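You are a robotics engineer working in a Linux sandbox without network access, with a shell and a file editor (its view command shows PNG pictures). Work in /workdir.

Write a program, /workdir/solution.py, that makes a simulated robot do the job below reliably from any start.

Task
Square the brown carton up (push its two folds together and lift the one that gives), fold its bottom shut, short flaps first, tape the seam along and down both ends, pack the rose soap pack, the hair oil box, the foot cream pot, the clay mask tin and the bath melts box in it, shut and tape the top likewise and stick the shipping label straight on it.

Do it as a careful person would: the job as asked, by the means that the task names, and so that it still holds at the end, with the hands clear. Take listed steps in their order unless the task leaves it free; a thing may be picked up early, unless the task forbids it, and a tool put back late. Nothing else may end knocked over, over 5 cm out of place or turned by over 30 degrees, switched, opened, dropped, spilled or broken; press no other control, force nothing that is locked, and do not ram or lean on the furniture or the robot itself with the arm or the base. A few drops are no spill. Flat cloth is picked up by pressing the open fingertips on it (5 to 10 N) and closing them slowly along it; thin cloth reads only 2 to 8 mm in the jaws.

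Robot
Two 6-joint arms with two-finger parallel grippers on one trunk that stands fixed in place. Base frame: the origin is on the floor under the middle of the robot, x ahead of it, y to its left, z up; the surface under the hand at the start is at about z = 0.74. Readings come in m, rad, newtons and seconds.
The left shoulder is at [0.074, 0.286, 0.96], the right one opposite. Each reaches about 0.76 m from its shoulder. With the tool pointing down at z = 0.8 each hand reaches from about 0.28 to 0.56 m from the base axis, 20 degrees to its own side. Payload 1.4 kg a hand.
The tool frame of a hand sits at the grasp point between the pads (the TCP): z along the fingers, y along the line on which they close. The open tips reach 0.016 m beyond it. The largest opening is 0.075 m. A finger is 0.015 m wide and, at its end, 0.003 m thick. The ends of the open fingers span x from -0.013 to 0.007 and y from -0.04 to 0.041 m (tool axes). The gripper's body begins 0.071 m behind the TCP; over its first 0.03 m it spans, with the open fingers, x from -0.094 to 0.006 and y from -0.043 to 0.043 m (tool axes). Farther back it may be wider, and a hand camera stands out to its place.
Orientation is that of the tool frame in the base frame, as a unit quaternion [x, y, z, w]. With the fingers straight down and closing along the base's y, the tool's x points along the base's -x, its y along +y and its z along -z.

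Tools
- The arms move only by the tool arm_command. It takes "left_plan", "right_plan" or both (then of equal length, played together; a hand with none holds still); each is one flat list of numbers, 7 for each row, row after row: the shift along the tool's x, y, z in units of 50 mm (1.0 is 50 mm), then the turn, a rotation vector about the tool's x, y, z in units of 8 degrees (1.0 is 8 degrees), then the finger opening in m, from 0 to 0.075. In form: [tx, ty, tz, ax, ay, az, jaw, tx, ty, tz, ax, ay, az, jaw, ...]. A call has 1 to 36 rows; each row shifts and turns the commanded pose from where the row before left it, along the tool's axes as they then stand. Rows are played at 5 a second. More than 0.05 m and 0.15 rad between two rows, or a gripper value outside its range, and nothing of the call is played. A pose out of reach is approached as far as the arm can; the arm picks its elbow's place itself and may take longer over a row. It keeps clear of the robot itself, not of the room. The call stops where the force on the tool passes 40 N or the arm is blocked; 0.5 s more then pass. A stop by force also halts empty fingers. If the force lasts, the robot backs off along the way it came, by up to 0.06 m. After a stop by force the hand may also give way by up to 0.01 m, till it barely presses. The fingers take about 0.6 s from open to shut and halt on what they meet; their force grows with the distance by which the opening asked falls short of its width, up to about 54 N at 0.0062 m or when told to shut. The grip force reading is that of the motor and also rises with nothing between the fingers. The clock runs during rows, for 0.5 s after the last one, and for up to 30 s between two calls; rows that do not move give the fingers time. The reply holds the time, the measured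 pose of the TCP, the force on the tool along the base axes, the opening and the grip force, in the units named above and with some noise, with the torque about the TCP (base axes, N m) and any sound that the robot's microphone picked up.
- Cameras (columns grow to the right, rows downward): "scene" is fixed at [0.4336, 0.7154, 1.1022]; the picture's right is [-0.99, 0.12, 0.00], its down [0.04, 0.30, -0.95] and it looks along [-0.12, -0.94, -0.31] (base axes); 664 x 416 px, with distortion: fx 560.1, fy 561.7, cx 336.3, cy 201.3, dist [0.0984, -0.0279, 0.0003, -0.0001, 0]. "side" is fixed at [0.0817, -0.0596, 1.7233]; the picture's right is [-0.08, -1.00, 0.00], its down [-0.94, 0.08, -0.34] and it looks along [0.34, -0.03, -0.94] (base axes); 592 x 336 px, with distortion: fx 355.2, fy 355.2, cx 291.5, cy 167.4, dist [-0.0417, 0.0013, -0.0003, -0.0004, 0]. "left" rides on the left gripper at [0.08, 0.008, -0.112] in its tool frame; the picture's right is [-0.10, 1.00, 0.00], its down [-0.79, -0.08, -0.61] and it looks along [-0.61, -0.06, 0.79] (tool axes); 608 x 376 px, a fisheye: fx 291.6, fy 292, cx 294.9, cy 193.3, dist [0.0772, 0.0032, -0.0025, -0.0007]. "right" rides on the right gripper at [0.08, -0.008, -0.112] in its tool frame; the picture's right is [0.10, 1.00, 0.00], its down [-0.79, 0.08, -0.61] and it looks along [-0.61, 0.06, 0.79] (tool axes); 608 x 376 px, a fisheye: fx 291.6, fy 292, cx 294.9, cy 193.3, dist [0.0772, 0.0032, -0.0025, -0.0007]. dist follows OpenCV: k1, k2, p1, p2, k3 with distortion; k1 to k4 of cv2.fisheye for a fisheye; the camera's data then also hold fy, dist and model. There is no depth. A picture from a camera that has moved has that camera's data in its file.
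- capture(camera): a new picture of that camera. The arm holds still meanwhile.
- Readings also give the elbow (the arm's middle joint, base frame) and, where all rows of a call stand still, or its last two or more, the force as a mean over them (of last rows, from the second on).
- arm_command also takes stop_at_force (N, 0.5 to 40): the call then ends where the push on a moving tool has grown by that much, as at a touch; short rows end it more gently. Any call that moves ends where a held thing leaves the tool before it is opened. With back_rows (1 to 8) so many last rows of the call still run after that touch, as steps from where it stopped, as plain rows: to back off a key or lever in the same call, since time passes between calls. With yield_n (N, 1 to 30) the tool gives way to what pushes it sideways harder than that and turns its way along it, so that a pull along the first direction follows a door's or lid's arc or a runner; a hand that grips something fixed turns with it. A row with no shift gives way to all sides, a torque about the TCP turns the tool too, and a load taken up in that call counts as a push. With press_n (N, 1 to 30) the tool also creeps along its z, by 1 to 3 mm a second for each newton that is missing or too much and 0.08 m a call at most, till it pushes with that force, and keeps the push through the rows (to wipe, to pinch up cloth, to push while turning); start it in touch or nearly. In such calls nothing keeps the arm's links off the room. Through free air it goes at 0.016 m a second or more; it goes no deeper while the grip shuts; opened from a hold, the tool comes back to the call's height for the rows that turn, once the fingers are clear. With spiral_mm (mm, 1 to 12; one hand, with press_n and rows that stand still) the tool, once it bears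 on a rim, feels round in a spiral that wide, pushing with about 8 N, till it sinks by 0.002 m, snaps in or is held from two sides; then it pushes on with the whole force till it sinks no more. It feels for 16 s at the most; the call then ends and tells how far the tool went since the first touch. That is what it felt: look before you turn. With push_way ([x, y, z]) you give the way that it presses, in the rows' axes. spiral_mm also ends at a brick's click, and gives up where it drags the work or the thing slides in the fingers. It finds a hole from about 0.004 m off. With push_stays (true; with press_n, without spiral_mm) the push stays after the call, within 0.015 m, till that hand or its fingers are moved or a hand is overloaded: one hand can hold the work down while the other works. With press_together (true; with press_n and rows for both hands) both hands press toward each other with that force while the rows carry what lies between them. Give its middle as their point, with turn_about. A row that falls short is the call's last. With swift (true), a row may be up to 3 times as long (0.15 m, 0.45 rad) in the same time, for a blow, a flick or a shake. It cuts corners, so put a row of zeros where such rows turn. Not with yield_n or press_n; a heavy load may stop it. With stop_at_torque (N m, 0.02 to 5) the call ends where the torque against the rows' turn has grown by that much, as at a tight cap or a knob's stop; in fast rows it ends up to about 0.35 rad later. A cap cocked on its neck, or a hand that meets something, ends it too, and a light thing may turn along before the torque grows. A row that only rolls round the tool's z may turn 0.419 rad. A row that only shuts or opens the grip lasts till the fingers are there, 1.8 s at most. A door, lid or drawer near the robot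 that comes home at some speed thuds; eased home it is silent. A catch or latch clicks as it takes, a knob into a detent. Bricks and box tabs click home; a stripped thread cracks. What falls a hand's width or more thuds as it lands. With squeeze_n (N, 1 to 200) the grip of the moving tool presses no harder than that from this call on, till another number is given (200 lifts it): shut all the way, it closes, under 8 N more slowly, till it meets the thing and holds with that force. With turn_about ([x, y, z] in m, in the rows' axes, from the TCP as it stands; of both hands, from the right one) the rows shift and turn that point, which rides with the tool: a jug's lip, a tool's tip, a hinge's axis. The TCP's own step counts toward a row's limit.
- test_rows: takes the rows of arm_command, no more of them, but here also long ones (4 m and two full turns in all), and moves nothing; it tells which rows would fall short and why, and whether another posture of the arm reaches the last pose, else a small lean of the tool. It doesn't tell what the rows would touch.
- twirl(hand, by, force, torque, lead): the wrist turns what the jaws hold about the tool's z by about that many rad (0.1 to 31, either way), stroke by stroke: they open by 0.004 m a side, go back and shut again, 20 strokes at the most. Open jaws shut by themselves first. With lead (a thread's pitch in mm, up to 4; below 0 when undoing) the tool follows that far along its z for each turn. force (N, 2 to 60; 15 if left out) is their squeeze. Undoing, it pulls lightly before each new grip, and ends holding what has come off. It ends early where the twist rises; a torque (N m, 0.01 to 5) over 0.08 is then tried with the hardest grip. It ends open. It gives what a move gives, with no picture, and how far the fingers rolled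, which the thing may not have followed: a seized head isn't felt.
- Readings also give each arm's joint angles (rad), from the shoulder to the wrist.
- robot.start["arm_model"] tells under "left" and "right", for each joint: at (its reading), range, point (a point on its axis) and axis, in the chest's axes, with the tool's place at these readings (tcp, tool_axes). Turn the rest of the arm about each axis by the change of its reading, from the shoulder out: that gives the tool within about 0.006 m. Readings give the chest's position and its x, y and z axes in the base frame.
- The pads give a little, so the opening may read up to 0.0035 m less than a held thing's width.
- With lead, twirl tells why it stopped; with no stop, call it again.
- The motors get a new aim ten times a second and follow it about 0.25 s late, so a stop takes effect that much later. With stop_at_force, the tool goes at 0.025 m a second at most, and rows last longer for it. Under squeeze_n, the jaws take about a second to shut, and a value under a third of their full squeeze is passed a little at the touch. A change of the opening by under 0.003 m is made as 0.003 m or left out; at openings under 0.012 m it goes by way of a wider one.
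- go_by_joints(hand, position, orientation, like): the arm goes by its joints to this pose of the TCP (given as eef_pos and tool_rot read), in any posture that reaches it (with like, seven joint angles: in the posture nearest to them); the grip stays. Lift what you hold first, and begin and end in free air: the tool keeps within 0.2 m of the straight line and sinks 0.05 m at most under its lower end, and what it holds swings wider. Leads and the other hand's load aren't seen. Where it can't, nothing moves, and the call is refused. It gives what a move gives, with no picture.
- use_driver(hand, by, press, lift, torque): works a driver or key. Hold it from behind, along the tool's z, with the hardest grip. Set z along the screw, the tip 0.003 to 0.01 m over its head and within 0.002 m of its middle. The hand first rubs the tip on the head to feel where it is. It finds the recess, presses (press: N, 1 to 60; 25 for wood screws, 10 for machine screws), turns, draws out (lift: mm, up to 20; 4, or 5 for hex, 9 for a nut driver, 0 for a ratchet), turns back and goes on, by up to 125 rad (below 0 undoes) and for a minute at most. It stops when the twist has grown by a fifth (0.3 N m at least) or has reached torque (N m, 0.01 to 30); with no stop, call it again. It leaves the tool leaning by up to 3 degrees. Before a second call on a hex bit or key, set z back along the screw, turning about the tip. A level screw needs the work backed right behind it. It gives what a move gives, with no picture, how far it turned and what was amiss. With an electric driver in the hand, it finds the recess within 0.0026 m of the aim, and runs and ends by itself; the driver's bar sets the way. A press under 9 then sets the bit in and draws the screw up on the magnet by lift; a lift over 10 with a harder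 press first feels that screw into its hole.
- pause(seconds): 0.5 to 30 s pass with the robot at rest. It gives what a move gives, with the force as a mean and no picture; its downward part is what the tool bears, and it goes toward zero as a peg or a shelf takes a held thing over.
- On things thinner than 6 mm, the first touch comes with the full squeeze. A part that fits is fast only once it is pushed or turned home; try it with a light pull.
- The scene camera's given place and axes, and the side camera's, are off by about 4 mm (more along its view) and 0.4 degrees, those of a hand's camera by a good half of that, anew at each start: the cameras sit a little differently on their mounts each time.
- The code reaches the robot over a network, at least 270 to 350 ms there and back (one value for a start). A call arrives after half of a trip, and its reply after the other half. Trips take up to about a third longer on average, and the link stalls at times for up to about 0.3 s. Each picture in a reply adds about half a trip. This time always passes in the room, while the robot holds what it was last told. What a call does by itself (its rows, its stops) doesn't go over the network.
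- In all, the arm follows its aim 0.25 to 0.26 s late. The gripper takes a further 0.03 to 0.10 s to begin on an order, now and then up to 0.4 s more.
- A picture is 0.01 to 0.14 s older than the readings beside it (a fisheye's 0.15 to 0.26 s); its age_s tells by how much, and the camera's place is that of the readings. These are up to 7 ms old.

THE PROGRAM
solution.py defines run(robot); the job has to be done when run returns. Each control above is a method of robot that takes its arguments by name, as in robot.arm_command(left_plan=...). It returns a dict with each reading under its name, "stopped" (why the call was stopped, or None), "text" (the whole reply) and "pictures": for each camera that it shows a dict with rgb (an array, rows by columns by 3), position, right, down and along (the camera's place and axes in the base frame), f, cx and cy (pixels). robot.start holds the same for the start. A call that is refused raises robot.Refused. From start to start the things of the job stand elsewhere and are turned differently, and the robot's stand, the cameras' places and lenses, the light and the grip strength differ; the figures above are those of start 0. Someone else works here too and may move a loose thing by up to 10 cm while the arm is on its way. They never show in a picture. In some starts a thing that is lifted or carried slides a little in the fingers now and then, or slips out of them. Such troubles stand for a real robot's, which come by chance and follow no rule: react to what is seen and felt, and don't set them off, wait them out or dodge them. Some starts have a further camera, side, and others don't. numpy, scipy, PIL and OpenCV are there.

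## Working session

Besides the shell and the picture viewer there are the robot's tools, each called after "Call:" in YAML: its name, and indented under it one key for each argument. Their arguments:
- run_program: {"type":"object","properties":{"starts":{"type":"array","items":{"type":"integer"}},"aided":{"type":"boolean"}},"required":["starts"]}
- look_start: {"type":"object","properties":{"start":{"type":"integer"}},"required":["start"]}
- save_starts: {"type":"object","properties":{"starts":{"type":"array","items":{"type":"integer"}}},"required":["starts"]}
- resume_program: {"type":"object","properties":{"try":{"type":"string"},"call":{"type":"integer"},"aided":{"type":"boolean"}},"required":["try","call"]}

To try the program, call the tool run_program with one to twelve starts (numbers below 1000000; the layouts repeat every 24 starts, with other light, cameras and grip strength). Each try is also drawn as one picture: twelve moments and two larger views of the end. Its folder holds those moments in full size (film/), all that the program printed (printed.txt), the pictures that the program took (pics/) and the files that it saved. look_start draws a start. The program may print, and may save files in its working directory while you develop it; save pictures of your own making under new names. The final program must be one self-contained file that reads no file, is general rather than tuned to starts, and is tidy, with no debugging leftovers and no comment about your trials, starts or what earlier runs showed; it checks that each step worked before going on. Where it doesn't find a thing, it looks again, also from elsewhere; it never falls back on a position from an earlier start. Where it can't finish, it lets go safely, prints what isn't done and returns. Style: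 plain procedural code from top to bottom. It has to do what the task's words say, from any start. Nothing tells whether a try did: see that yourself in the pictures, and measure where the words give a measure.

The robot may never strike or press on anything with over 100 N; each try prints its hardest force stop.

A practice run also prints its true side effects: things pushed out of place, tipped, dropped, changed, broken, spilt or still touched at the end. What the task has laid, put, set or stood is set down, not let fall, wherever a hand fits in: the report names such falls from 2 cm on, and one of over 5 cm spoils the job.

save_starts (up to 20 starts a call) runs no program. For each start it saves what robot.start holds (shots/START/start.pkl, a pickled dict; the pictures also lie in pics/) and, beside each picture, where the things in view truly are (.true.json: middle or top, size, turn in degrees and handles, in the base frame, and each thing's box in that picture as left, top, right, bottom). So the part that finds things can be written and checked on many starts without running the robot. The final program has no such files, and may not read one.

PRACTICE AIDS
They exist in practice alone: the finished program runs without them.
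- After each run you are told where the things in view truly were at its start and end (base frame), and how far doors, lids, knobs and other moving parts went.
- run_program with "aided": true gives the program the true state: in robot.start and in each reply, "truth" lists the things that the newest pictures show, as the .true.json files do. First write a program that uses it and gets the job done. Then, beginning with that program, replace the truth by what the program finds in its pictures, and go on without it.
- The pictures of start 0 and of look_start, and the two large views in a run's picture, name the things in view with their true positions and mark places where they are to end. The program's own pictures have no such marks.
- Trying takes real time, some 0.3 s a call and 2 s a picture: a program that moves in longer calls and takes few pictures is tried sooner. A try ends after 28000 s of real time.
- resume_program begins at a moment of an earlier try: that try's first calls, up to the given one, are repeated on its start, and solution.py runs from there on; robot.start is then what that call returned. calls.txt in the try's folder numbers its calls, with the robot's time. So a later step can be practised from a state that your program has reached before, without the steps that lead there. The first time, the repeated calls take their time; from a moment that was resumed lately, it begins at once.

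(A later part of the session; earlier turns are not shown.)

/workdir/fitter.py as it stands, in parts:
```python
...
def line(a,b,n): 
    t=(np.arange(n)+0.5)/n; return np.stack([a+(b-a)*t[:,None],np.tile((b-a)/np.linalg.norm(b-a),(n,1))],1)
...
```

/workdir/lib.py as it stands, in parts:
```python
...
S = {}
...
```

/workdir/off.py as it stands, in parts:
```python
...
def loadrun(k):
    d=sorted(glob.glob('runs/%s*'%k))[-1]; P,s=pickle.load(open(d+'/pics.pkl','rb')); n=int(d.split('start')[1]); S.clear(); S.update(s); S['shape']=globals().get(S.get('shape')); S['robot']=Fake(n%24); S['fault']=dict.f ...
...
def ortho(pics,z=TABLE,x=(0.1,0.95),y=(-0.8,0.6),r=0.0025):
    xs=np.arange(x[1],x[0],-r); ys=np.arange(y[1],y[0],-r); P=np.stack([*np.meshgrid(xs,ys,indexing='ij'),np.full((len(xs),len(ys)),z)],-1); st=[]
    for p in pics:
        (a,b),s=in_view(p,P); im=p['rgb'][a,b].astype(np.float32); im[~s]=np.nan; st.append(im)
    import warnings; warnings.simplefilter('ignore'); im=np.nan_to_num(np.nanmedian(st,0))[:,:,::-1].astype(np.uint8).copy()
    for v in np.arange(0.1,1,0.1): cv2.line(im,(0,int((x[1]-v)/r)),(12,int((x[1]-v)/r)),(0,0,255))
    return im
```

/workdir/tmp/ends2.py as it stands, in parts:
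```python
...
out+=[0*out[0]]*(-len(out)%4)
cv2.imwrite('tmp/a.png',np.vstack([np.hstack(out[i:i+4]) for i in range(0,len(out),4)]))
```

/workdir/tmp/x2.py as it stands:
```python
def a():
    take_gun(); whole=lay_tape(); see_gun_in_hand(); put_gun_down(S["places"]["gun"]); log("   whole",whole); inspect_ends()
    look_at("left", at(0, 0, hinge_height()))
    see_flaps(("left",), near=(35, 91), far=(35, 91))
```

```bash
cd /workdir; cat src/p7_survey.py src/p8_track.py src/p9z_job.py; cat src/p2_world.py
```

```text
# ------------------------------------------------------- survey and calibration

# Postures (degrees) that look at the table and show up the faults of each joint.
SURVEY = {
    "left": [[8, 30, 129, 73, 19, 45], [0, 26, 158, -77, 16, 68], [15, 44, 123, -71, 28, -98],
             [13, 57, 48, 72, 32, -81], [36, 37, 74, 50, 52, 56], [62, 46, 65, 75, 120, 67],
             [74, 47, 71, 79, 132, -79], [68, 49, 65, 60, 140, -106],
             [52, -27, 164, -36, 130, -38], [42, -27, 149, -21, 77, 111]],
    "right": [[-8, -28, 138, 64, 95, 54], [-22, -8, 168, -26, 32, 57], [-20, 11, 166, -54, 29, -104],
              [-22, -19, 125, 14, 49, -93], [-17, 54, 44, 79, 86, -75], [-3, 58, 47, 79, 46, 58],
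              [54, 40, 97, 68, 151, 39], [71, 37, 102, -5, 168, 108], [68, 31, 114, 77, 145, -96],
              [20, 0, 110, 50, 95, 0]]}


def survey_pictures():
    S["things"] = {"unseen": [block((0.15, 0.9), (-0.8, 0.8), (TABLE, 0.83))],
                   "card": card_blocks(0.53, -0.4, 0) + card_blocks(0.53, 0, 0)}
    for hand in HANDS:
        park(hand)
    pics = [snap(name) for name in fixed_cameras()]
    for hand in HANDS:
        for q in np.radians(SURVEY[hand]):
            travel(hand, true_chain(hand, q)[0], exact=False)
            pics.append(snap(hand))
        park(hand)
    return pics


# An arm's faults: joint offsets, footing, camera mount, sag and play of the joints.
USUAL_FAULT = np.r_[0, 0.25, 0, 0, 0, 0, 0.001, 0, 0, 0, -0.85, 0, 0.001, 0, 0.001, 0, 0, 0,
                    0.037, 0.043, 0.37, 0.7, 0.1, 0.04, 0, 0.11, 0.08, 0.05]
FAULT_SPREAD = np.r_[0.5, 0.4, 0.4, 3, 2, 2, [0.0012] * 3, 0.1, 0.4, 0.01, 0.0015, 0.0015,
                     0.0025, [0.2] * 3, 0.01, 0.03, 0.07, 0.2, 0.4, [0.06] * 5]
STAND_SPREAD = np.r_[[0.005] * 3, [0.4] * 3]


def matched_features(pics):
    """Pairs of sight lines (picture, picture, line, line) to the same spot of the room."""
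    sift = cv2.SIFT_create(contrastThreshold=0.02)
    features = {}
    for k, pic in enumerate(pics):
        if pic["name"] in HANDS:
            grey = cv2.resize(cv2.cvtColor(pic["rgb"], cv2.COLOR_RGB2GRAY), None,
                              fx=1.5, fy=1.5, interpolation=cv2.INTER_CUBIC)
            free = cv2.resize(cv2.erode(pic["free"], np.ones((7, 7))), grey.shape[::-1])
            spots, looks = sift.detectAndCompute(grey, free)
            if len(spots) > 5:
                pixels = (np.array([spot.pt for spot in spots]) + 0.25) / 1.5 - 0.5
                features[k] = sight_lines(pic, pixels), np.sqrt(looks / looks.sum(1)[:, None])
    pairs = []
    for i, j in itertools.combinations(features, 2):
        unlike = 1 - features[i][1] @ features[j][1].T
        best, ranked = unlike.argmin(1), np.sort(unlike, 1)
        good = (ranked[:, 0] < 0.55 * ranked[:, 1]) & (unlike.argmin(0)[best] == range(len(best)))
        a, b = features[i][0][good], features[j][0][best[good]]
        A, B = pics[i]["T"], pics[j]["T"]
        skew = np.cross(a @ A[:3, :3].T, b @ B[:3, :3].T) @ unit(B[:3, 3] - A[:3, 3])
        pairs += [(i, j, *a[k], *b[k]) for k in np.flatnonzero(np.abs(skew) < 0.15)[:40]]
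    return np.array(pairs)


def pair_misses(frames, pairs):
    """By how many pixels the two sight lines of each pair pass each other."""
    A, B = frames[pairs[:, 0].astype(int)], frames[pairs[:, 1].astype(int)]
    a = np.einsum("nij,nj->ni", A[:, :3, :3], pairs[:, 2:5])
    b = np.einsum("nij,nj->ni", B[:, :3, :3], pairs[:, 5:8])
    base = unit(B[:, :3, 3] - A[:, :3, 3])
    norm = np.sqrt(2.001 - (a * base).sum(1) ** 2 - (b * base).sum(1) ** 2)
    return 290 * (np.cross(a, b) * base).sum(1) / norm


def calibrate(pics, pairs, things, reaches):
    """Fit the faults of arms and cameras, and the places of things {name: shape}."""
    cameras = [*HANDS, *fixed_cameras()]
    spreads = [FAULT_SPREAD if name in HANDS else STAND_SPREAD for name in cameras]
    spreads += [[0.02, 0.02, 5]] * len(things)
    cuts = np.cumsum([len(each) for each in spreads])[:-1]
    spread = np.concatenate(spreads)
    v = np.concatenate([S["fault"][name] for name in cameras]
                       + [S["places"][name] for name in things])
    prior = np.r_[USUAL_FAULT, USUAL_FAULT, 0 * v[56:cuts[len(cameras) - 1] if things else None],
                  v[len(v) - 3 * len(things):]]
    groups = {name: [k for k, pic in enumerate(pics) if pic["name"] == name] for name in cameras}

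    def unpack(w):
        values = dict(zip([*cameras, *things], np.split(w, cuts)))
        frames = np.zeros((len(pics), 4, 4))
        for name, group in groups.items():
            every = {key: np.array([pics[k].get(key) for k in group]) for key in ("q", "given")}
            frames[group] = camera_frame(dict(every, name=name), values[name])
        return values, frames, [b for name in things for b in things[name](*values[name])]

    def misses(w):
        _, frames, blocks = unpack(w)
        edges = edge_misses(pics, frames, blocks, found) if found else []
        return np.r_[pair_misses(frames, pairs), edges]

    for reach in reaches:
        found = sightings(pics, unpack(v)[2], (), reach) if things else []
        weights = np.concatenate([np.ones(len(pairs))] + [0.5 * each[-1] for each in found])
        v, left, _ = robust_step(misses, v, prior, spread, weights, 0.3 * reach)
        values, frames, _ = unpack(v)
        for pic, T in zip(pics, frames):
            pic["T"], pic["eye"] = T, T[:3, 3]
        #D log("calibrate", reach, len(pairs), len(left) - len(pairs), np.median(np.abs(left[:len(pairs)])).round(2), np.median(np.abs(left[len(pairs):])).round(2) if found else "")
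    S["fault"].update({name: values[name] for name in cameras})
    S["places"].update({name: values[name] for name in things})
    for pic in pics:
        develop(pic)
    return np.mean(np.abs(left) < 1.5)


def find(name, pics, xs, ys, needed):
    """Find a thing within ranges, if need be with pictures of its likeliest place and of others."""
    for attempt in range(4):
        place, quality = locate(name, pics, xs, ys, 4 + 2 * attempt)
        #D log("found", name, place, "%.2f" % quality, compare_thing(name, place))
        if quality > needed * (1 - 0.15 * attempt):
            return remember(name, place)
        spot = (np.mean(xs), ys[attempt - 1] * 0.5 + np.mean(ys) * 0.5) if attempt % 3 else place[:2]
        pics += other_views(np.r_[spot, TABLE], 0.24)
    raise Failed("the %s is not seen" % name)


def survey():
    """Calibrate arms and cameras on the room, and find all things of the job."""
    pics = survey_pictures()
    S["things"] = {}
    pairs = matched_features(pics)
    calibrate(pics, pairs, {}, (50, 25, 12, 6, 4))
    balance(pics)
    find("carton", pics, (0.22, 0.65), (-0.42, 0.1), 0.15)
    calibrate(pics, pairs, {"carton": flat_carton}, (16, 10, 6, 4, 3))
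    S["lower"] = (0, 0, 0, 0)
    expect(flat_carton, *S["places"]["carton"])
    S["edge"] = edge = table_edge(pics)
    with contextlib.suppress(Failed):
        find("card", pics, (edge + 0.25, edge + 0.6), (-0.5, 0.15), 0.15)
    for hand, spot in (("left", (edge + 0.14, 0.1)), ("left", (edge + 0.26, -0.02)), ("right", (edge + 0.33, -0.2))):
        pics += other_views(np.r_[spot, TABLE], 0.22, [hand])
    find("gun", pics, (edge + 0.2, edge + 0.55), (-0.8, -0.2), 0.4)
    S["room"] = [block((-0.5, 1.2), (-1.2, table_side(pics) - 0.015), (0, 1.05))]
    for name in ("label", *GOODS):
        find(name, pics, (edge, edge + 0.5), (-0.35, 0.45), 0.4)


# ---------------------------------------------------------- keeping track of things
# The carton's frame lies on the table under it: s (axis u) runs along it to the
# right, and t (axis v) across it, away from the robot.

def axes():
    R = turn(Z, S["places"]["carton"][2])
    return R[:, 0], R[:, 1]


def at(s, t, z):
    return apply(flat(*S["places"]["carton"][:3], TABLE), [s, t, z])


def lying(x, y, yaw, shear):
    return moved(lying_frame(x, y, yaw, shear), carton_blocks(shear, lower=S["lower"]))


def hinge_height():
    """How high the upper rim of the standing carton is over the table."""
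    return 2 * HALF_HEIGHT + (BOARD / 2 if S["lower"][0] else FLAP)


def standing(x, y, yaw, shear, *upper):
    T = flat(x, y, yaw, TABLE + hinge_height() - HALF_HEIGHT)
    return moved(T, carton_blocks(shear, upper, S["lower"]))


def expect(shape, *values):
    """Note the form that the carton has, or should have by now."""
    S["shape"], S["places"]["carton"] = shape, np.array(values, float)
    S["things"]["carton"] = shape(*values)


def all_but(*names):
    return [b for name, some in S["things"].items() if name not in names for b in some]


def look_at(hand, target, away=0.2):
    """Bring a hand's camera to where it has a good view of a point."""
    out = unit((target - arm_base(hand)) * [1, 1, 0])

    def viewing(more, swing, lean):
        way = turn(Z, swing * SIDE[hand]) @ out
        z = sin(lean) * way - cos(lean) * Z
        return [frame(target - (away + more) * z, pointing(z, -way))]

    how, room = choose(hand, viewing, grid([0, 0.06, 0.12], [0, -25, 25, 50], [35, 20, 50, 5]), enough=0.02)
    if room > 0.006:
        travel(hand, viewing(*how)[0], exact=False)


def free_hands():
    """The hands that hold nothing and are clear of the carton."""
    return [hand for hand in HANDS if S["held"][hand] is None
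            and block_gap(arm_balls(hand, joints(hand)), S["things"].get("carton", [])) > 0.012]


def other_views(target, away, hands=HANDS):
    """Pictures of a place from elsewhere, by hands that are free. They go back afterwards."""
    pics = []
    for hand in hands:
        before = S["aim"][hand]
        if hand in free_hands():
            with contextlib.suppress(Failed):
                look_at(hand, target, away)
                pics.append(snap(hand))
            travel(hand, before, exact=False)
    return pics


def snaps(*hands):
    return [snap(name) for name in (*fixed_cameras(), *hands)]


def support(pics, blocks, cover):
    """The share of a shape's edges that the pictures show."""
    weights = [each[-1] for each in sightings(pics, blocks, cover, 2)]
    return sum(w.sum() for w in weights) / (sum(len(w) for w in weights) + 10)


def fit_carton(pics, values, scan):
    spread, cover = [0.015, 0.015, 5, 6, 8, 8, 8, 8][:len(values)], all_but("carton")
    for _ in range(2 if scan else 1):
        for k, choices in scan:
            tries = [np.where(np.arange(len(values)) == k, choice, values) for choice in choices]
            values = max(tries, key=lambda v: support(pics, S["shape"](*v), cover))
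        values, share, _ = fit(pics, S["shape"], values, spread, cover, (18, 12, 8, 5, 3, 2.5))
    return values, share


def search_carton(pics, values, span, swing):
    """Guesses at where the carton has got to, by its colour."""
    x, y, yaw, *form = values
    inside = filling(S["shape"](0, 0, 0, *form), 3)
    low, high = inside.min(0), inside.max(0)
    around = ring(*(low + high)[:2] / 2, TABLE, *(high - low)[:2] * 0.65 + 0.02, 16)
    near = np.arange(-span, span + 0.01, 0.03)
    found = search(pics, [(inside, CARD, 0.85), (around, WOOD, 0.15)],
                   grid(x + near, y + near, yaw + np.arange(-swing, swing + 1, 10)), (0.03, 0.03, 10), 2)
    return [np.r_[place + [0, 0, more], form] for place, _ in found for more in (0, -12, 12)]


def see_carton(*hands, scan=()):
    """Find the carton anew, scanning some values (index, choices). Tells whether it has moved."""
    before = S["places"]["carton"]
    pics = snaps(*hands)
    for attempt, needed in enumerate((0.47, 0.44, 0.4)):
        if attempt:
            pics += other_views(at(0, 0, 0.08), 0.18 + 0.07 * attempt)
        values, share = fit_carton(pics, before, scan)
        #D log("   seen", values, "%.2f" % share, compare(values))
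        if share < 0.5:
            guesses = search_carton(pics, before, 0.12 + 0.03 * attempt, 30 + 30 * attempt)
            fits = sorted((fit_carton(pics, guess, ()) for guess in guesses), key=lambda each: -each[1])
            values, share = max([(values, share)] + [fit_carton(pics, v, scan) for v, _ in fits[:2]],
                                key=lambda each: each[1])
            #D log("   searched", values, "%.2f" % share, compare(values))
        if share > needed:
            expect(S["shape"], *values)
            return np.linalg.norm((values - before)[:3] * [1, 1, 0.003]) > 0.015
    raise Failed("the carton is not seen")


def see_thing(name, *hands):
    """Find a thing on the table anew. Tells whether it has moved."""
    x, y, yaw = before = S["places"][name]
    pics = snaps(*hands)
    for attempt in range(4):
        if attempt:
            aside = 0.06 * (attempt - 1) * turn(Z, 150 * attempt)[0]
            pics += other_views(np.array([x, y, TABLE]) + aside, 0.24)
        for span, count, needed in ((0.021, 1, 0.5), (0.14 + 0.07 * attempt, 3 + attempt, 0.36)):
            place, quality = locate(name, pics, (x - span, x + span), (y - span, y + span), count)
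            #D log("   seen", name, place, "%.2f" % quality, compare_thing(name, place))
            if quality > needed:
                if name in GOODS:
                    place[2] = yaw + wrap(place[2] - yaw, 180) * (not GOODS[name][1])
                remember(name, place)
                distance = np.linalg.norm((place - before)[:2])
                if name == "gun" and distance > 0.025 and "gun's own place" in S:
                    S["gun's own place"] = S["gun's own place"] + place - before
                return distance > 0.015
    raise Failed("the %s is not seen" % name)


def approach(hovers, opening, name="carton"):
    """Bring hands to the poses that hovers() gives, anew if the thing turns out to have moved."""
    for _ in range(4):
        poses = hovers()
        for hand in sorted(poses, key=lambda hand: -ease(hand, poses[hand], opening, [name])):
            travel(hand, poses[hand], opening, exact=False)
        if not (see_carton(*poses) if name == "carton" else see_thing(name, *poses)):
            return
    raise Failed("the %s does not stay in its place" % name)


# ---------------------------------------------------------------------- the job

def clear_hands(slipped=False):
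    """Put back what is held, let go of everything and draw both hands back."""
    if S["load"]:
        name, hand, hold = S["load"]
        if slipped:
            T = pose(hand) @ inverse(hold)
            remember(name, np.r_[T[:2, 3], heading(T)])
        elif name == "gun":
            put_gun_down(S["places"][name])
        else:
            lay_good(name, hand, hold, S["places"][name])
    S["load"] = None
    for hand in HANDS:
        carry(hand)
        if hand not in free_hands():
            grip(hand, min(OPEN, width(hand) + 0.01))
            with contextlib.suppress(Failed):
                slide(hand, -0.06 * S["aim"][hand][:3, 2])
    for hand in HANDS:
        park(hand)


def look_carton_over():
    """See what form the carton has now."""
    if S["shape"] is standing:
        see_flaps((), **dict.fromkeys(WALLS, (-45, 91)))
    elif S["shape"] is lying:
        see_carton(scan=[(3, range(2, 112, 5))])


def attempt(step, *what):
    """Do a step, and after a mishap clear the hands, look and do it again."""
    for tries_left in (2, 1, 0):
        try:
            if step is not clear_hands:
                bring_back()
            return step(*what)
        except (Failed, S["robot"].Refused) as trouble:
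            print("Trouble: %s." % trouble)
            #D log("TROUBLE [%d]" % D["n"], trouble); tru()
            clear_hands(isinstance(trouble, Slipped))
            if not tries_left:
                raise
            look_carton_over()


JOB = [("find the things", survey),
       ("bring the goods within reach", gather_goods),
       ("square the carton up", square_up),
       ("fold the short bottom flaps", fold_first_short_flaps),
       ("fold the long bottom flaps", fold_long_flaps),
       ("tape the bottom", tape_seam),
       ("turn the carton over", tip_over),
       ("open its top", open_for_packing),
       *[("pack the " + name, pack_good, name) for name in GOODS],
       ("fold the short top flaps", fold_short_flaps),
       ("fold the long top flaps", fold_long_flaps),
       ("tape the top", tape_seam),
       ("stick the label on", stick_label),
       ("put the tape gun back", put_gun_back),
       ("draw the hands back", clear_hands)]


def run(robot):
    #D robot = Proxy(robot)
    begin(robot)
    for k, (_, step, *what) in enumerate(JOB):
        try:
            attempt(step, *what)
            #D mark("%d" % k, JOB[k][0])
        except (Failed, robot.Refused):
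            print("Not done: %s." % ", ".join(words for words, *_ in JOB[k:]))
            return
    print("The carton is packed, sealed and labelled.")
# -------------------------------------------------------- shapes and clearance
# The robot and what it holds are balls (x, y, z, radius), and the things of the
# room are blocks (frame, half sizes, whether round).

HALF_LENGTH, HALF_WIDTH, HALF_HEIGHT = 0.105, 0.075, 0.048
FLAP, BOARD = 0.075, 0.0035
WALLS = ("near", "right", "far", "left")
ROBOT_FRAME = [(frame([0, 0, 0.78]), np.array([0.158, 0.45, 0.103]), False)]


def block(x, y, z, T=np.eye(4), is_round=False):
    """The block that spans three ranges in a frame."""
    spans = np.array([x, y, z], float)
    return T @ frame(spans.mean(1)), np.abs(spans[:, 1] - spans[:, 0]) / 2, is_round


def moved(T, blocks):
    return [(T @ F, half, is_round) for F, half, is_round in blocks]


def carton_blocks(shear=90, upper=(0, 0, 0, 0), lower=(0, 0, 0, 0)):
    """Walls and flaps about the carton's middle: x along it, z through the tube."""
    slant = np.array([cos(shear), sin(shear), 0])
    a, b = HALF_LENGTH * X, HALF_WIDTH * slant
    blocks = []
    for k, (middle, along) in enumerate(((-b, X), (a, slant), (b, -X), (-a, -slant))):
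        inward = np.cross(Z, along)
        wall = frame(middle - BOARD / 2 * inward, np.c_[along, inward, Z])
        half = (HALF_LENGTH, HALF_WIDTH)[k % 2]
        hinge = HALF_HEIGHT - 0.004 * (k % 2)
        thick = (-BOARD / 2, BOARD / 2)
        blocks.append(block((-half, half), thick, (-hinge, hinge), wall))
        half -= 0.003 * (k % 2)
        for up, angles in ((1, upper), (-1, lower)):
            fold = wall @ frame(up * hinge * Z, turn(X, -up * angles[k]))
            blocks.append(block((-half, half), thick, (0, up * FLAP), fold))
    return blocks


def rod(a, b, radius, end_radius=None):
    end_radius = end_radius or radius
    n = int(np.linalg.norm(np.subtract(b, a)) / min(radius, end_radius)) + 2
    return np.c_[np.linspace(a, b, n), np.linspace(radius, end_radius, n)]


def hand_balls(opening):
    """Fingers, gripper body and camera in the tool frame."""
    finger = np.vstack([rod((0, 0, 0.011), (0, 0.012, -0.055), 0.007, 0.014),
                        rod((-0.002, 0, 0.011), (-0.042, 0.008, -0.04), 0.007, 0.014),
                        rod((-0.042, 0.01, -0.045), (-0.08, 0.014, -0.06), 0.014),
                        rod((-0.02, 0.012, -0.055), (-0.04, 0.012, -0.055), 0.015)])
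    finger[:, 1] += opening / 2
    body = [rod((-0.074, y, -0.083), (-0.014, y, -0.083), 0.023)
            for y in (-0.025, 0, 0.025)]
    return np.vstack([finger, finger * [1, -1, 1, 1], *body,
                      rod((-0.044, 0, -0.11), (-0.044, 0, -0.18), 0.038),
                      rod((0, 0, -0.125), (0.07, 0, -0.122), 0.011),
                      [[0.085, 0, -0.119, 0.022]]])


def put(T, balls):
    places = apply(T, balls[:, :3])
    return np.concatenate([places, np.broadcast_to(balls[:, 3:], places[..., :1].shape)], -1)


def arm_balls(hand, q, opening=None, with_load=True):
    """All balls of an arm at joint readings q (one posture or many)."""
    T, places = true_chain(hand, q)
    own = hand_balls(max(S["jaw"][hand], width(hand)) if opening is None else opening)
    if with_load and S["held"][hand] is not None:
        own = np.vstack([own, S["held"][hand]])
    t = np.linspace(0, 1, 7)[:, None]
    links = np.concatenate([places[..., [k], :] * (1 - t) + places[..., [k + 1], :] * t
                            for k in (1, 2, 3)], -2)
    links = np.concatenate([links, np.full(links[..., :1].shape, 0.047)], -1)
    motor = np.concatenate([places[..., 5:, :], np.full(places[..., 5:, :1].shape, 0.033)], -1)
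    return np.concatenate([put(T, own), links, motor], -2)


def block_gap(balls, blocks):
    gap = np.full(balls.shape[:-2], 1.0)
    for T, half, is_round in blocks:
        local = np.abs((balls[..., :3] - T[:3, 3]) @ T[:3, :3])
        if is_round:
            local[..., 0], local[..., 1] = np.hypot(local[..., 0], local[..., 1]), 0
        out = local - half
        away = np.linalg.norm(np.maximum(out, 0), axis=-1) + np.minimum(out.max(-1), 0)
        gap = np.minimum(gap, (away - balls[..., 3]).min(-1))
    return gap


def ball_gap(balls, others):
    each = balls.reshape(-1, 4)
    gaps = (cdist(each[:, :3], others[:, :3]) - others[:, 3]).min(1) - each[:, 3]
    return gaps.reshape(balls.shape[:-1]).min(-1)


def clearance(hand, q, opening=None, skip=()):
    """The gap between an arm and all that is not named in skip."""
    balls = arm_balls(hand, q, opening)
    blocks = [b for name, some in S["things"].items() if name not in skip for b in some]
    gap = block_gap(balls, blocks + ROBOT_FRAME + S["room"])
    camera_as_read = put(chain(hand, q)[0], np.array([[0.085, 0, -0.119, 0.025]]))
    gap = np.minimum(gap, block_gap(camera_as_read, ROBOT_FRAME))
    if "table" not in skip:
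        gap = np.minimum(gap, (balls[..., 2] - balls[..., 3]).min(-1) - TABLE)
    if "arm" not in skip:
        gap = np.minimum(gap, ball_gap(balls, arm_balls(OTHER[hand], joints(OTHER[hand]))) - 0.02)
    return gap


def ease(hand, poses, opening=None, skip=()):
    """How comfortable each pose is, in metres of clearance or of reach."""
    q, room = joints_for(hand, np.asarray(poses))
    return np.minimum(room * 0.1, clearance(hand, q, opening, skip))


def choose(hand, poses_of, options, opening=None, skip=(), enough=0.015):
    """The first option whose poses are all comfortable, or else the best one."""
    best, chosen = -np.inf, None
    for option in options:
        poses = np.array(poses_of(*option))
        if joints_for(hand, poses)[1].min() * 0.1 <= best:
            continue
        score = ease(hand, poses, opening, skip).min()
        if score > best + 0.001:
            best, chosen = score, tuple(option)
        if best >= enough:
            break
    #D log("choose", hand, poses_of.__name__, np.array(chosen), "ease %.3f" % best)
    return chosen, best
```

```bash
cd /workdir; cat src/p6_things.py; cat off.py; ls runs | tail -40; ls shots | head -60 | tr '\n' ' '
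```

```text
# ------------------------------------------------------ the things of the job

# Colours are lists of (tone over that of the table, spread).
CARD = [((-0.4, 0.125, 0.155), (0.7, 0.055, 0.11))]
WOOD = [((-0.1, 0, 0.02), (0.45, 0.05, 0.08))]
TEAL = [((-0.6, -0.62, -0.14), (0.6, 0.2, 0.1))]
TAPE = [((-0.5, 0.25, 0.4), (0.6, 0.1, 0.16))]
PAPER = [((0.28, -0.07, -0.16), (0.5, 0.06, 0.09))]
SLATE = [((-1.2, -0.11, -0.2), (0.4, 0.07, 0.1))]
# Size, whether round, and colours.
GOODS = {
    "rose soap pack": ((0.078, 0.05, 0.028), False, [((0.1, 0.07, -0.17), (0.6, 0.06, 0.07)),
                                                     ((-0.7, 0.45, -0.25), (0.6, 0.2, 0.12))]),
    "hair oil box": ((0.092, 0.034, 0.034), False, [((-0.15, 0.07, 0.45), (0.7, 0.09, 0.16)),
                                                    ((-1.25, 0.23, 0.21), (0.35, 0.06, 0.09))]),
    "foot cream pot": ((0.05, 0.05, 0.038), True, [((0.3, -0.07, -0.18), (0.4, 0.06, 0.09))]),
    "clay mask tin": ((0.054, 0.054, 0.028), True, [((-0.5, -0.39, 0.08), (0.6, 0.12, 0.13))]),
    "bath melts box": ((0.056, 0.046, 0.036), False, [((-0.4, -0.22, -0.39), (0.8, 0.07, 0.11))])}
GUN_HEIGHT = TABLE + 0.03


def lying_frame(x, y, yaw, shear):
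    """The middle of a carton whose near wall lies on the table at (x, y)."""
    middle = HALF_WIDTH * np.array([cos(shear), 0, sin(shear)]) + BOARD * Z
    return flat(x, y, yaw, TABLE) @ frame(middle, turn(X, 90))


def flat_carton(x, y, yaw):
    """Two layers of board, each of a short and a long panel with their flaps."""
    blocks = []
    for start, end, low, slope in ((-0.105, 0.105, 0, 0), (0.105, 0.255, 0, 2),
                                   (-0.105, 0.045, 0.004, 2), (0.045, 0.255, 0.009, 0)):
        panel = flat(x, y, yaw, TABLE) @ frame([start, 0, low], turn(Y, -slope))
        reach = HALF_HEIGHT + FLAP - 0.002 * slope
        blocks.append(block((0, end - start), (-reach, reach), (0, BOARD), panel))
    return blocks


def good_blocks(name, x, y, yaw, z=TABLE):
    (length, across, height), is_round, _ = GOODS[name]
    return [block((-length / 2, length / 2), (-across / 2, across / 2), (0, height),
                  flat(x, y, yaw, z), is_round)]


def feeder_blocks(x, y, yaw):
    """The label at (x, y), with its length along the heading, and the feeder under it."""
    T = flat(x, y, yaw, TABLE)
    return [block((-0.057, 0.057), (-0.038, 0.038), (0.0748, 0.0754), T),
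            block((-0.022, 0.085), (-0.06, 0.06), (0, 0.074), T)]


def gun_blocks(x, y, yaw):
    """Roll, handle and roller of the tape gun that lies with its roller at (x, y)."""
    T = flat(x, y, yaw, GUN_HEIGHT)
    return [block((-0.157, -0.049), (0.006, 0.114), (-0.024, 0.024), T, True),
            block((-0.29, -0.163), (0.0205, 0.0425), (-0.016, 0.018), T),
            block((-0.012, 0.012), (-0.012, 0.012), (-0.024, 0.024), T, True)]


def card_blocks(x, y, yaw):
    """The instruction card that leans at the back of the table, and the room behind it."""
    T = flat(x, y, yaw, TABLE)
    return [block((0, 0.003), (-0.21, 0.21), (0, 0.3), T @ frame(R=turn(Y, 27))),
            block((0.01, 0.3), (-0.21, 0.21), (0, 0.02), T)]


def ring(x, y, z, along, across, n=10):
    angles = np.arange(n) * 360 / n
    return np.c_[x + along * cos(angles), y + across * sin(angles), np.full(n, z)]


def look_of(name):
    """A thing's shape, its coloured parts, and the headings (from, to, step) it may have."""
    if name == "carton":
        return flat_carton, [(filling(flat_carton(0, 0, 0)[2:]), CARD, 1)], (-130, -45, 12)
    if name == "card":
        before = np.vstack([grid([-0.02], np.linspace(-0.2, 0.2, 7), [TABLE]),
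                            grid([0, 0.03], [-0.24, 0.24], [TABLE])])
        return (lambda x, y, yaw: card_blocks(x, y, yaw)[:1],
                [(filling(card_blocks(0, 0, 0)[:1], 5), PAPER, 0.7), (before, WOOD, 0.3)],
                (-30, 31, 10))
    if name == "gun":
        top = GUN_HEIGHT + 0.024
        return gun_blocks, [(filling(gun_blocks(0, 0, 0)[1:2], 3), TEAL, 0.4),
                            (ring(-0.103, 0.06, top, 0.022, 0.022, 6), TEAL, 0.3),
                            (ring(-0.103, 0.06, top, 0.046, 0.046), TAPE, 0.3)], (-50, 70, 10)
    if name == "label":
        label, feeder = feeder_blocks(0, 0, 0)
        return (lambda x, y, yaw: feeder_blocks(x, y, yaw)[:1],
                [(filling([label]), PAPER, 0.5), (filling([feeder], 3), SLATE + PAPER, 0.3),
                 (ring(0.03, 0, TABLE + 0.02, 0.05, 0.05), SLATE, 0.2)], (-60, 70, 15))
    (length, across, height), is_round, colours = GOODS[name]
    around = ring(0, 0, TABLE, 0.6 * length + 0.025, 0.6 * across + 0.025)
    body = filling(good_blocks(name, 0, 0, 0), 3)
    if is_round:
        body = np.vstack([ring(0, 0, TABLE + height, r * length, r * length, 8) for r in (0.2, 0.42)])
    return (lambda x, y, yaw: good_blocks(name, x, y, yaw), [(body, colours, 0.65), (around, WOOD, 0.35)],
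            (0, 1, 0) if is_round else (0, 180, 30))


def locate(name, pics, xs, ys, count=3):
    """The best place of a thing within ranges of x and y, and how well it fits there."""
    shape, parts, (first, last, step) = look_of(name)
    cover = [b for other, some in S["things"].items() if other != name for b in some]
    middle = np.mean([T[:3, 3] for T, _, _ in shape(0, 0, 0)], 0)

    def taken(places):
        return block_gap(put(flat(*places.T), np.array([[*middle, 0.017]])), cover) < 0

    pitch = 0.02 if name in GOODS else 0.03
    places = grid(np.arange(*xs, pitch), np.arange(*ys, pitch), np.arange(first, last, step or 1))
    places, best = places[~taken(places) | taken(places).all()], (-1.0, None)
    starts = search(pics, parts, places, (pitch, pitch, step), count)
    if last == 180:
        (x, y, yaw), colour = starts[0]
        starts += [((x + along * cos(yaw), y + along * sin(yaw), yaw + more), colour)
                   for along, more in ((0, -22), (0, 22), (0, 90), (0.012, 0), (-0.012, 0))]
    elif name in GOODS:
        starts += [(starts[0][0] + off, starts[0][1]) for off in ring(0, 0, 0, 0.014, 0.014, 4)]
    for place, colour in starts:
        place, share, _ = fit(pics, shape, place, (0.015, 0.015, step or 0.01), cover,
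                              (12, 8, 5, 3, 2.5))
        quality = min(colour, 0.4) * 2.5 * share * (0.5 if name in GOODS and taken(place) else 1)
        best = max(best, (quality, place), key=lambda each: each[0])
    return best[1], best[0]


def table_edge(pics):
    """How far ahead the table begins."""
    xs = np.arange(0.1, 0.5, 0.004)
    lines = grid(xs, np.arange(-0.5, 0.15, 0.02), [TABLE]).reshape(len(xs), -1, 3)
    wood = colour_scores(pics, [likeness(pic, WOOD) for pic in pics], lines)
    return xs[np.argmax(wood[4:] - wood[:-4] + 0.5 * wood[4:] - xs[:-4] - wood[:-4]) + 2]


def table_side(pics):
    """How far to the right the table reaches beyond the tape gun."""
    x, y, _ = S["places"]["gun"]
    ys = y - np.arange(0, 0.24, 0.004)
    lines = grid(ys, x + np.arange(-0.2, 0.3, 0.02), [TABLE])[:, [1, 0, 2]].reshape(len(ys), -1, 3)
    wood = colour_scores(pics, [likeness(pic, WOOD) for pic in pics], lines)
    return ys[np.argmax(wood[:-4] - wood[4:]) + 2]


def remember(name, place):
    whole = {"label": feeder_blocks, "card": card_blocks}.get(name, look_of(name)[0])
    S["places"][name], S["things"][name] = place, whole(*place)


import sys,glob; sys.path[:0]=['/workdir','/workdir/tmp']
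import lib; from lib import *; from fake import Fake; import model; from tools_m import montage
D['stdout']=1
def loadrun(k):
    d=sorted(glob.glob('runs/%s*'%k))[-1]; P,s=pickle.load(open(d+'/pics.pkl','rb')); n=int(d.split('start')[1]); S.clear(); S.update(s); S['shape']=globals().get(S.get('shape')); S['robot']=Fake(n%24); S['fault']=dict.fromkeys(HANDS,USUAL_FAULT) if k.startswith('045') else S['fault']; return [develop(p) for p in P],n
def overlay(pic,blocks,cover=(),s=1,im=None):
    if im is None: im=cv2.resize(pic['rgb'][:,:,::-1],None,fx=s,fy=s,interpolation=cv2.INTER_CUBIC); e=cv2.resize(cv2.morphologyEx(pic['free'],cv2.MORPH_GRADIENT,np.ones((2,2))),im.shape[1::-1]); im[e>0]=(255,255,0)
    m=edge_marks(pic,blocks,cover)
    for p in (project(pic,mark_points(blocks,m))+0.5)*s-0.5: cv2.circle(im,tuple(np.round(p*8).astype(int).tolist()),10,(0,0,255),-1,cv2.LINE_AA,3)
    return im
def prep(n):
    P,s=pickle.load(open('tmp/prep%d.pkl'%n,'rb')); S.clear(); S.update(s); S['robot']=Fake(n%24); return P
def crops(pics,c,B,k,w=140,h=110,s=2,cover=()):
    sc=[in_view(p,c+grid([-.04,0,.04],[-.04,.04],[0]))[1].mean()**3/np.linalg.norm(p['eye']-c) for p in pics]; out=[]
    for i in np.argsort(sc)[::-1][:k]:
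        p=pics[i]; x,y=project(p,c[None])[0].astype(int); x0=np.clip(x-w,0,p['rgb'].shape[1]-2*w); y0=np.clip(y-h,0,p['rgb'].shape[0]-2*h); out.append(overlay(p,B,cover,s=s)[s*y0:s*(y0+2*h),s*x0:s*(x0+2*w)])
    return out
def ortho(pics,z=TABLE,x=(0.1,0.95),y=(-0.8,0.6),r=0.0025):
    xs=np.arange(x[1],x[0],-r); ys=np.arange(y[1],y[0],-r); P=np.stack([*np.meshgrid(xs,ys,indexing='ij'),np.full((len(xs),len(ys)),z)],-1); st=[]
    for p in pics:
        (a,b),s=in_view(p,P); im=p['rgb'][a,b].astype(np.float32); im[~s]=np.nan; st.append(im)
    import warnings; warnings.simplefilter('ignore'); im=np.nan_to_num(np.nanmedian(st,0))[:,:,::-1].astype(np.uint8).copy()
    for v in np.arange(0.1,1,0.1): cv2.line(im,(0,int((x[1]-v)/r)),(12,int((x[1]-v)/r)),(0,0,255))
    return im
085_start6
086_start0
086_start4
086_start6
087_start4
088_start4
089_start0
089_start13
089_start16
089_start20
089_start21
089_start3
089_start6
089_start9
090_start6
091_start6
092_start6
093_start6
094_start6
095_start0
095_start13
095_start16
095_start20
095_start21
095_start23
095_start7
095_start9
096_start21
097_start21
098_start21
099_start20
100_start20
101_start21
102_start21
103_start21
104_start21
105_start21
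106_start21
107_start21
108_start21
0 1 10 11 12 13 14 15 16 17 18 19 2 20 21 22 23 24 25 26 27 28 29 3 30 31 32 33 34 35 36 37 38 39 4 40 41 42 43 5 6 7 8 9 
```

```bash
cd /workdir; cat src/p4_vision.py | head -90; sed -n 1,80p src/p5_fit.py | grep -n "def \|\"\"\""; grep -n "def likeness" -A45 src/p5_fit.py; cat > tmp/o1.py <<'E'
from off import *
ims=[]
for k in ['095_start0','095_start13','095_start16','095_start20','095_start21','095_start23','095_start7','095_start9']:
    pics,n=loadrun(k); im=ortho(pics[:28],x=(0.1,0.8),y=(-0.4,0.6),r=0.002); 
    x,y,_=S['places']['label']; cv2.circle(im,(int((0.6-y)/0.002),int((0.8-x)/0.002)),4,(0,0,255),-1)
    cv2.putText(im,k+' ly %.3f'%y,(5,20),0,0.6,(0,0,255),2)
    for v in np.arange(-0.3,0.6,0.1): cv2.line(im,(int((0.6-v)/0.002),340),(int((0.6-v)/0.002),350),(0,0,255),2 if abs(v)<0.01 else 1)
    ims.append(im)
ims.append(0*ims[0])
cv2.imwrite('tmp/a.png',np.vstack([np.hstack(ims[i:i+3]) for i in (0,3,6)]))
E
PYTHONPATH=. python3 tmp/o1.py
```

```text
# ------------------------------------------------------------------ pictures

def given_frame(shot):
    R = np.array([shot["right"], shot["down"], shot["along"]], float).T
    return frame(shot["position"], Rotation.from_matrix(R).as_matrix())


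def camera_frame(pic, fault):
    """Where a camera truly was, given the faults of its arm or of its stand."""
    if pic["name"] in HANDS:
        tool = true_chain(pic["name"], pic["q"], fault)[0]
        return tool @ S["mount"][pic["name"]] @ nudge(fault[12:18])
    return pic["given"] @ nudge(fault)


def project(pic, points, T=None):
    T = pic["T"] if T is None else T
    seen = (points - T[:3, 3]) @ T[:3, :3]
    k = pic["dist"]
    if pic["model"] == "fisheye":
        r = np.hypot(seen[..., 0], seen[..., 1]) + 1e-12
        t = np.arctan2(r, seen[..., 2])
        scale = t * np.polyval([*k[::-1], 1], np.minimum(t * t, 2.5)) / r
        x, y = seen[..., 0] * scale, seen[..., 1] * scale
    else:
        depth = np.maximum(seen[..., 2], 1e-3)
        a, b = seen[..., 0] / depth, seen[..., 1] / depth
        r2 = np.minimum(a * a + b * b, 1.5)
        scale = np.polyval([k[4], k[1], k[0], 1], r2)
        x = a * scale + 2 * k[2] * a * b + k[3] * (r2 + 2 * a * a)
        y = b * scale + 2 * k[3] * a * b + k[2] * (r2 + 2 * b * b)
    return np.stack([pic["f"] * x + pic["cx"], pic["fy"] * y + pic["cy"]], -1)


def sight_lines(pic, pixels):
    """Directions through pixels, in the camera's axes."""
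    K = np.array([[pic["f"], 0, pic["cx"]], [0, pic["fy"], pic["cy"]], [0, 0, 1]])
    lens = cv2.fisheye if pic["model"] == "fisheye" else cv2
    plain = lens.undistortPoints(np.reshape(pixels, (-1, 1, 2)).astype(float), K, pic["dist"])
    return unit(np.c_[plain[:, 0], np.ones(len(plain))])


def develop(pic):
    """Place the camera by the present calibration, and blot out the robot."""
    name = pic["name"]
    pic["T"] = camera_frame(pic, S["fault"][name])
    pic["eye"] = pic["T"][:3, 3]
    pic["free"] = np.ones(pic["rgb"].shape[:2], np.uint8)
    for hand, (q, opening) in pic["arms"].items():
        balls = arm_balls(hand, q, opening, with_load=False)
        balls = balls if pic["held"][hand] is None else np.vstack(
            [balls, put(true_chain(hand, q)[0], pic["held"][hand])])
        balls[:, 3] += 0.002 if hand == name else 0.007
        rays = balls[:, :3] - pic["eye"]
        balls = balls[unit(rays) @ pic["T"][:3, 2] > 0.2]
        rays = balls[:, :3] - pic["eye"]
        across = unit(np.cross(rays, pic["T"][:3, 1]))
        rim = sum(wave(np.arange(0, 360, 30))[:, None] * side[:, None]
                  for wave, side in ((cos, across), (sin, unit(np.cross(rays, across)))))
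        outlines = project(pic, balls[:, None, :3] + 1.05 * balls[:, None, 3:] * rim)
        for outline in outlines[np.linalg.norm(rays, axis=1) > 1.5 * balls[:, 3]]:
            cv2.fillConvexPoly(pic["free"], outline.clip(-9999, 9999).astype(np.int32), 0)
    logs = np.log(cv2.GaussianBlur(pic["rgb"].astype(np.float32), (0, 0), 0.7) + 8)
    pic["tone"] = logs @ np.float32([[1 / 3, 1, 0], [1 / 3, -1, 1], [1 / 3, 0, -1]])
    return pic


def snap(name):
    """A new picture. Its tone holds brightness, redness and yellowness as logarithms."""
    shot = S["robot"].capture(camera=name)["pictures"][name]
    pic = {key: shot[key] for key in ("rgb", "f", "cx", "cy")}
    pic.update(name=name, given=given_frame(shot), fy=shot.get("fy", shot["f"]),
               model=shot.get("model"), dist=np.array(shot.get("dist", np.zeros(5)), float),
               arms={hand: (joints(hand), width(hand)) for hand in HANDS},
               held=dict(S["held"]))
    if name in HANDS:
        pic["q"] = solve_arm(name, pic["given"] @ inverse(S["mount"][name]))[0]
    #D keep_pic(pic)
    return develop(pic)


def fixed_cameras():
    return [name for name in S["fault"] if name not in HANDS]


3:def prism(corners):
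4:    """Face normals, edges and the two faces at each edge of a unit prism."""
21:def crosses(eye, ends, shape):
22:    """Which of the lines from the eye to the ends pass through a block."""
31:def in_view(pic, points):
32:    """Pixels of points, and whether they are in the picture and not behind the robot."""
42:def edge_marks(pic, blocks, cover):
43:    """Marks along the edges that should show: their block, place on it and direction."""
66:def mark_points(blocks, marks, along=0.0):
71:def find_edges(pic, blocks, marks, reach):
72:    """For each mark the best edge within reach pixels: its pixel, normal and weight."""
151:def likeness(pic, colours):
152-    """How much each pixel is like one of some colours (mean tone, spread)."""
153-    tone = pic["tone"] - np.float32(S["white"][pic["name"]])
154-    return np.max([np.exp(-0.5 * (((tone - np.float32(mean)) / np.float32(spread)) ** 2).sum(2))
155-                   for mean, spread in colours], 0)
156-
157-
158-def filling(blocks, n=4):
159-    """Points that fill some blocks."""
160-    points = []
161-    for T, half, is_round in blocks:
162-        cube = grid(*[np.linspace(-0.85, 0.85, n) if size > 0.006 else [0] for size in half])
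163-        if is_round:
164-            cube = cube[np.hypot(cube[:, 0], cube[:, 1]) < 0.95]
165-        points.append(apply(T, cube * half))
166-    return np.vstack(points)
167-
168-
169-def colour_scores(pics, maps, points):
170-    """For each set of points (sets, points, 3), how well it lies on its colour."""
171-    total, count = 0.0, 0.15 * points.shape[1]
172-    for pic, like in zip(pics, maps):
173-        pixels, seen = in_view(pic, points)
174-        total, count = total + (like[pixels] * seen).sum(1), count + seen.sum(1)
175-    return total / count
176-
177-
178-def search(pics, parts, places, steps, count=1):
179-    """The level places (x, y, yaw) at which parts (points, colours, weight) show best."""
180-    maps = [[likeness(pic, colours) for pic in pics] for _, colours, _ in parts]
181-
182-    def scores_of(some):
183-        frames = flat(*some.T)
184-        return np.prod([(colour_scores(pics, like, apply(frames, points)) + 0.01) ** weight
185-                        for (points, _, weight), like in zip(parts, maps)], 0)
186-
187-    places = np.array(places, float)
188-    scores, found = scores_of(places), []
189-    while len(found) < count and scores.max() > -1:
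190-        best = places[scores.argmax()]
191-        scores[np.linalg.norm((places - best) * [1, 1, 0.001], axis=1) < 0.07] = -1
192-        for part in (0.5, 0.25, 0.125):
193-            near = best + part * grid(*[(-d, 0, d) if d else (0,) for d in steps])
194-            values = scores_of(near)
195-            best = near[values.argmax()]
196-        found.append((best, values.max()))Traceback (most recent call last):
  File "/workdir/tmp/o1.py", line 1, in <module>
    from off import *
  File "/workdir/off.py", line 2, in <module>
    import lib; from lib import *; from fake import Fake; import model; from tools_m import montage
    ^^^^^^^^^^
  File "/workdir/lib.py", line 10, in <module>
    import cv2
ModuleNotFoundError: No module named 'cv2'
```

View /workdir/tmp/a.png

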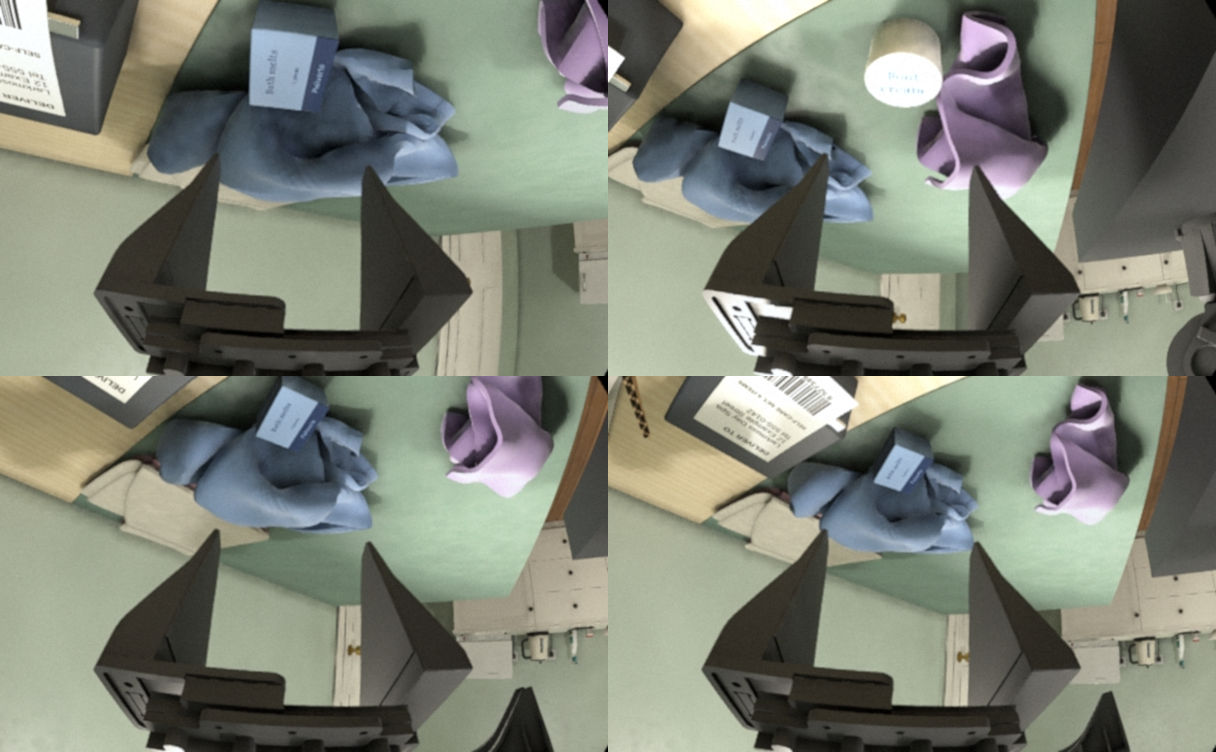

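```bash
cd /workdir; cp tmp/o1.py o1.py; python3 o1.py
```

```text
(no output)
```

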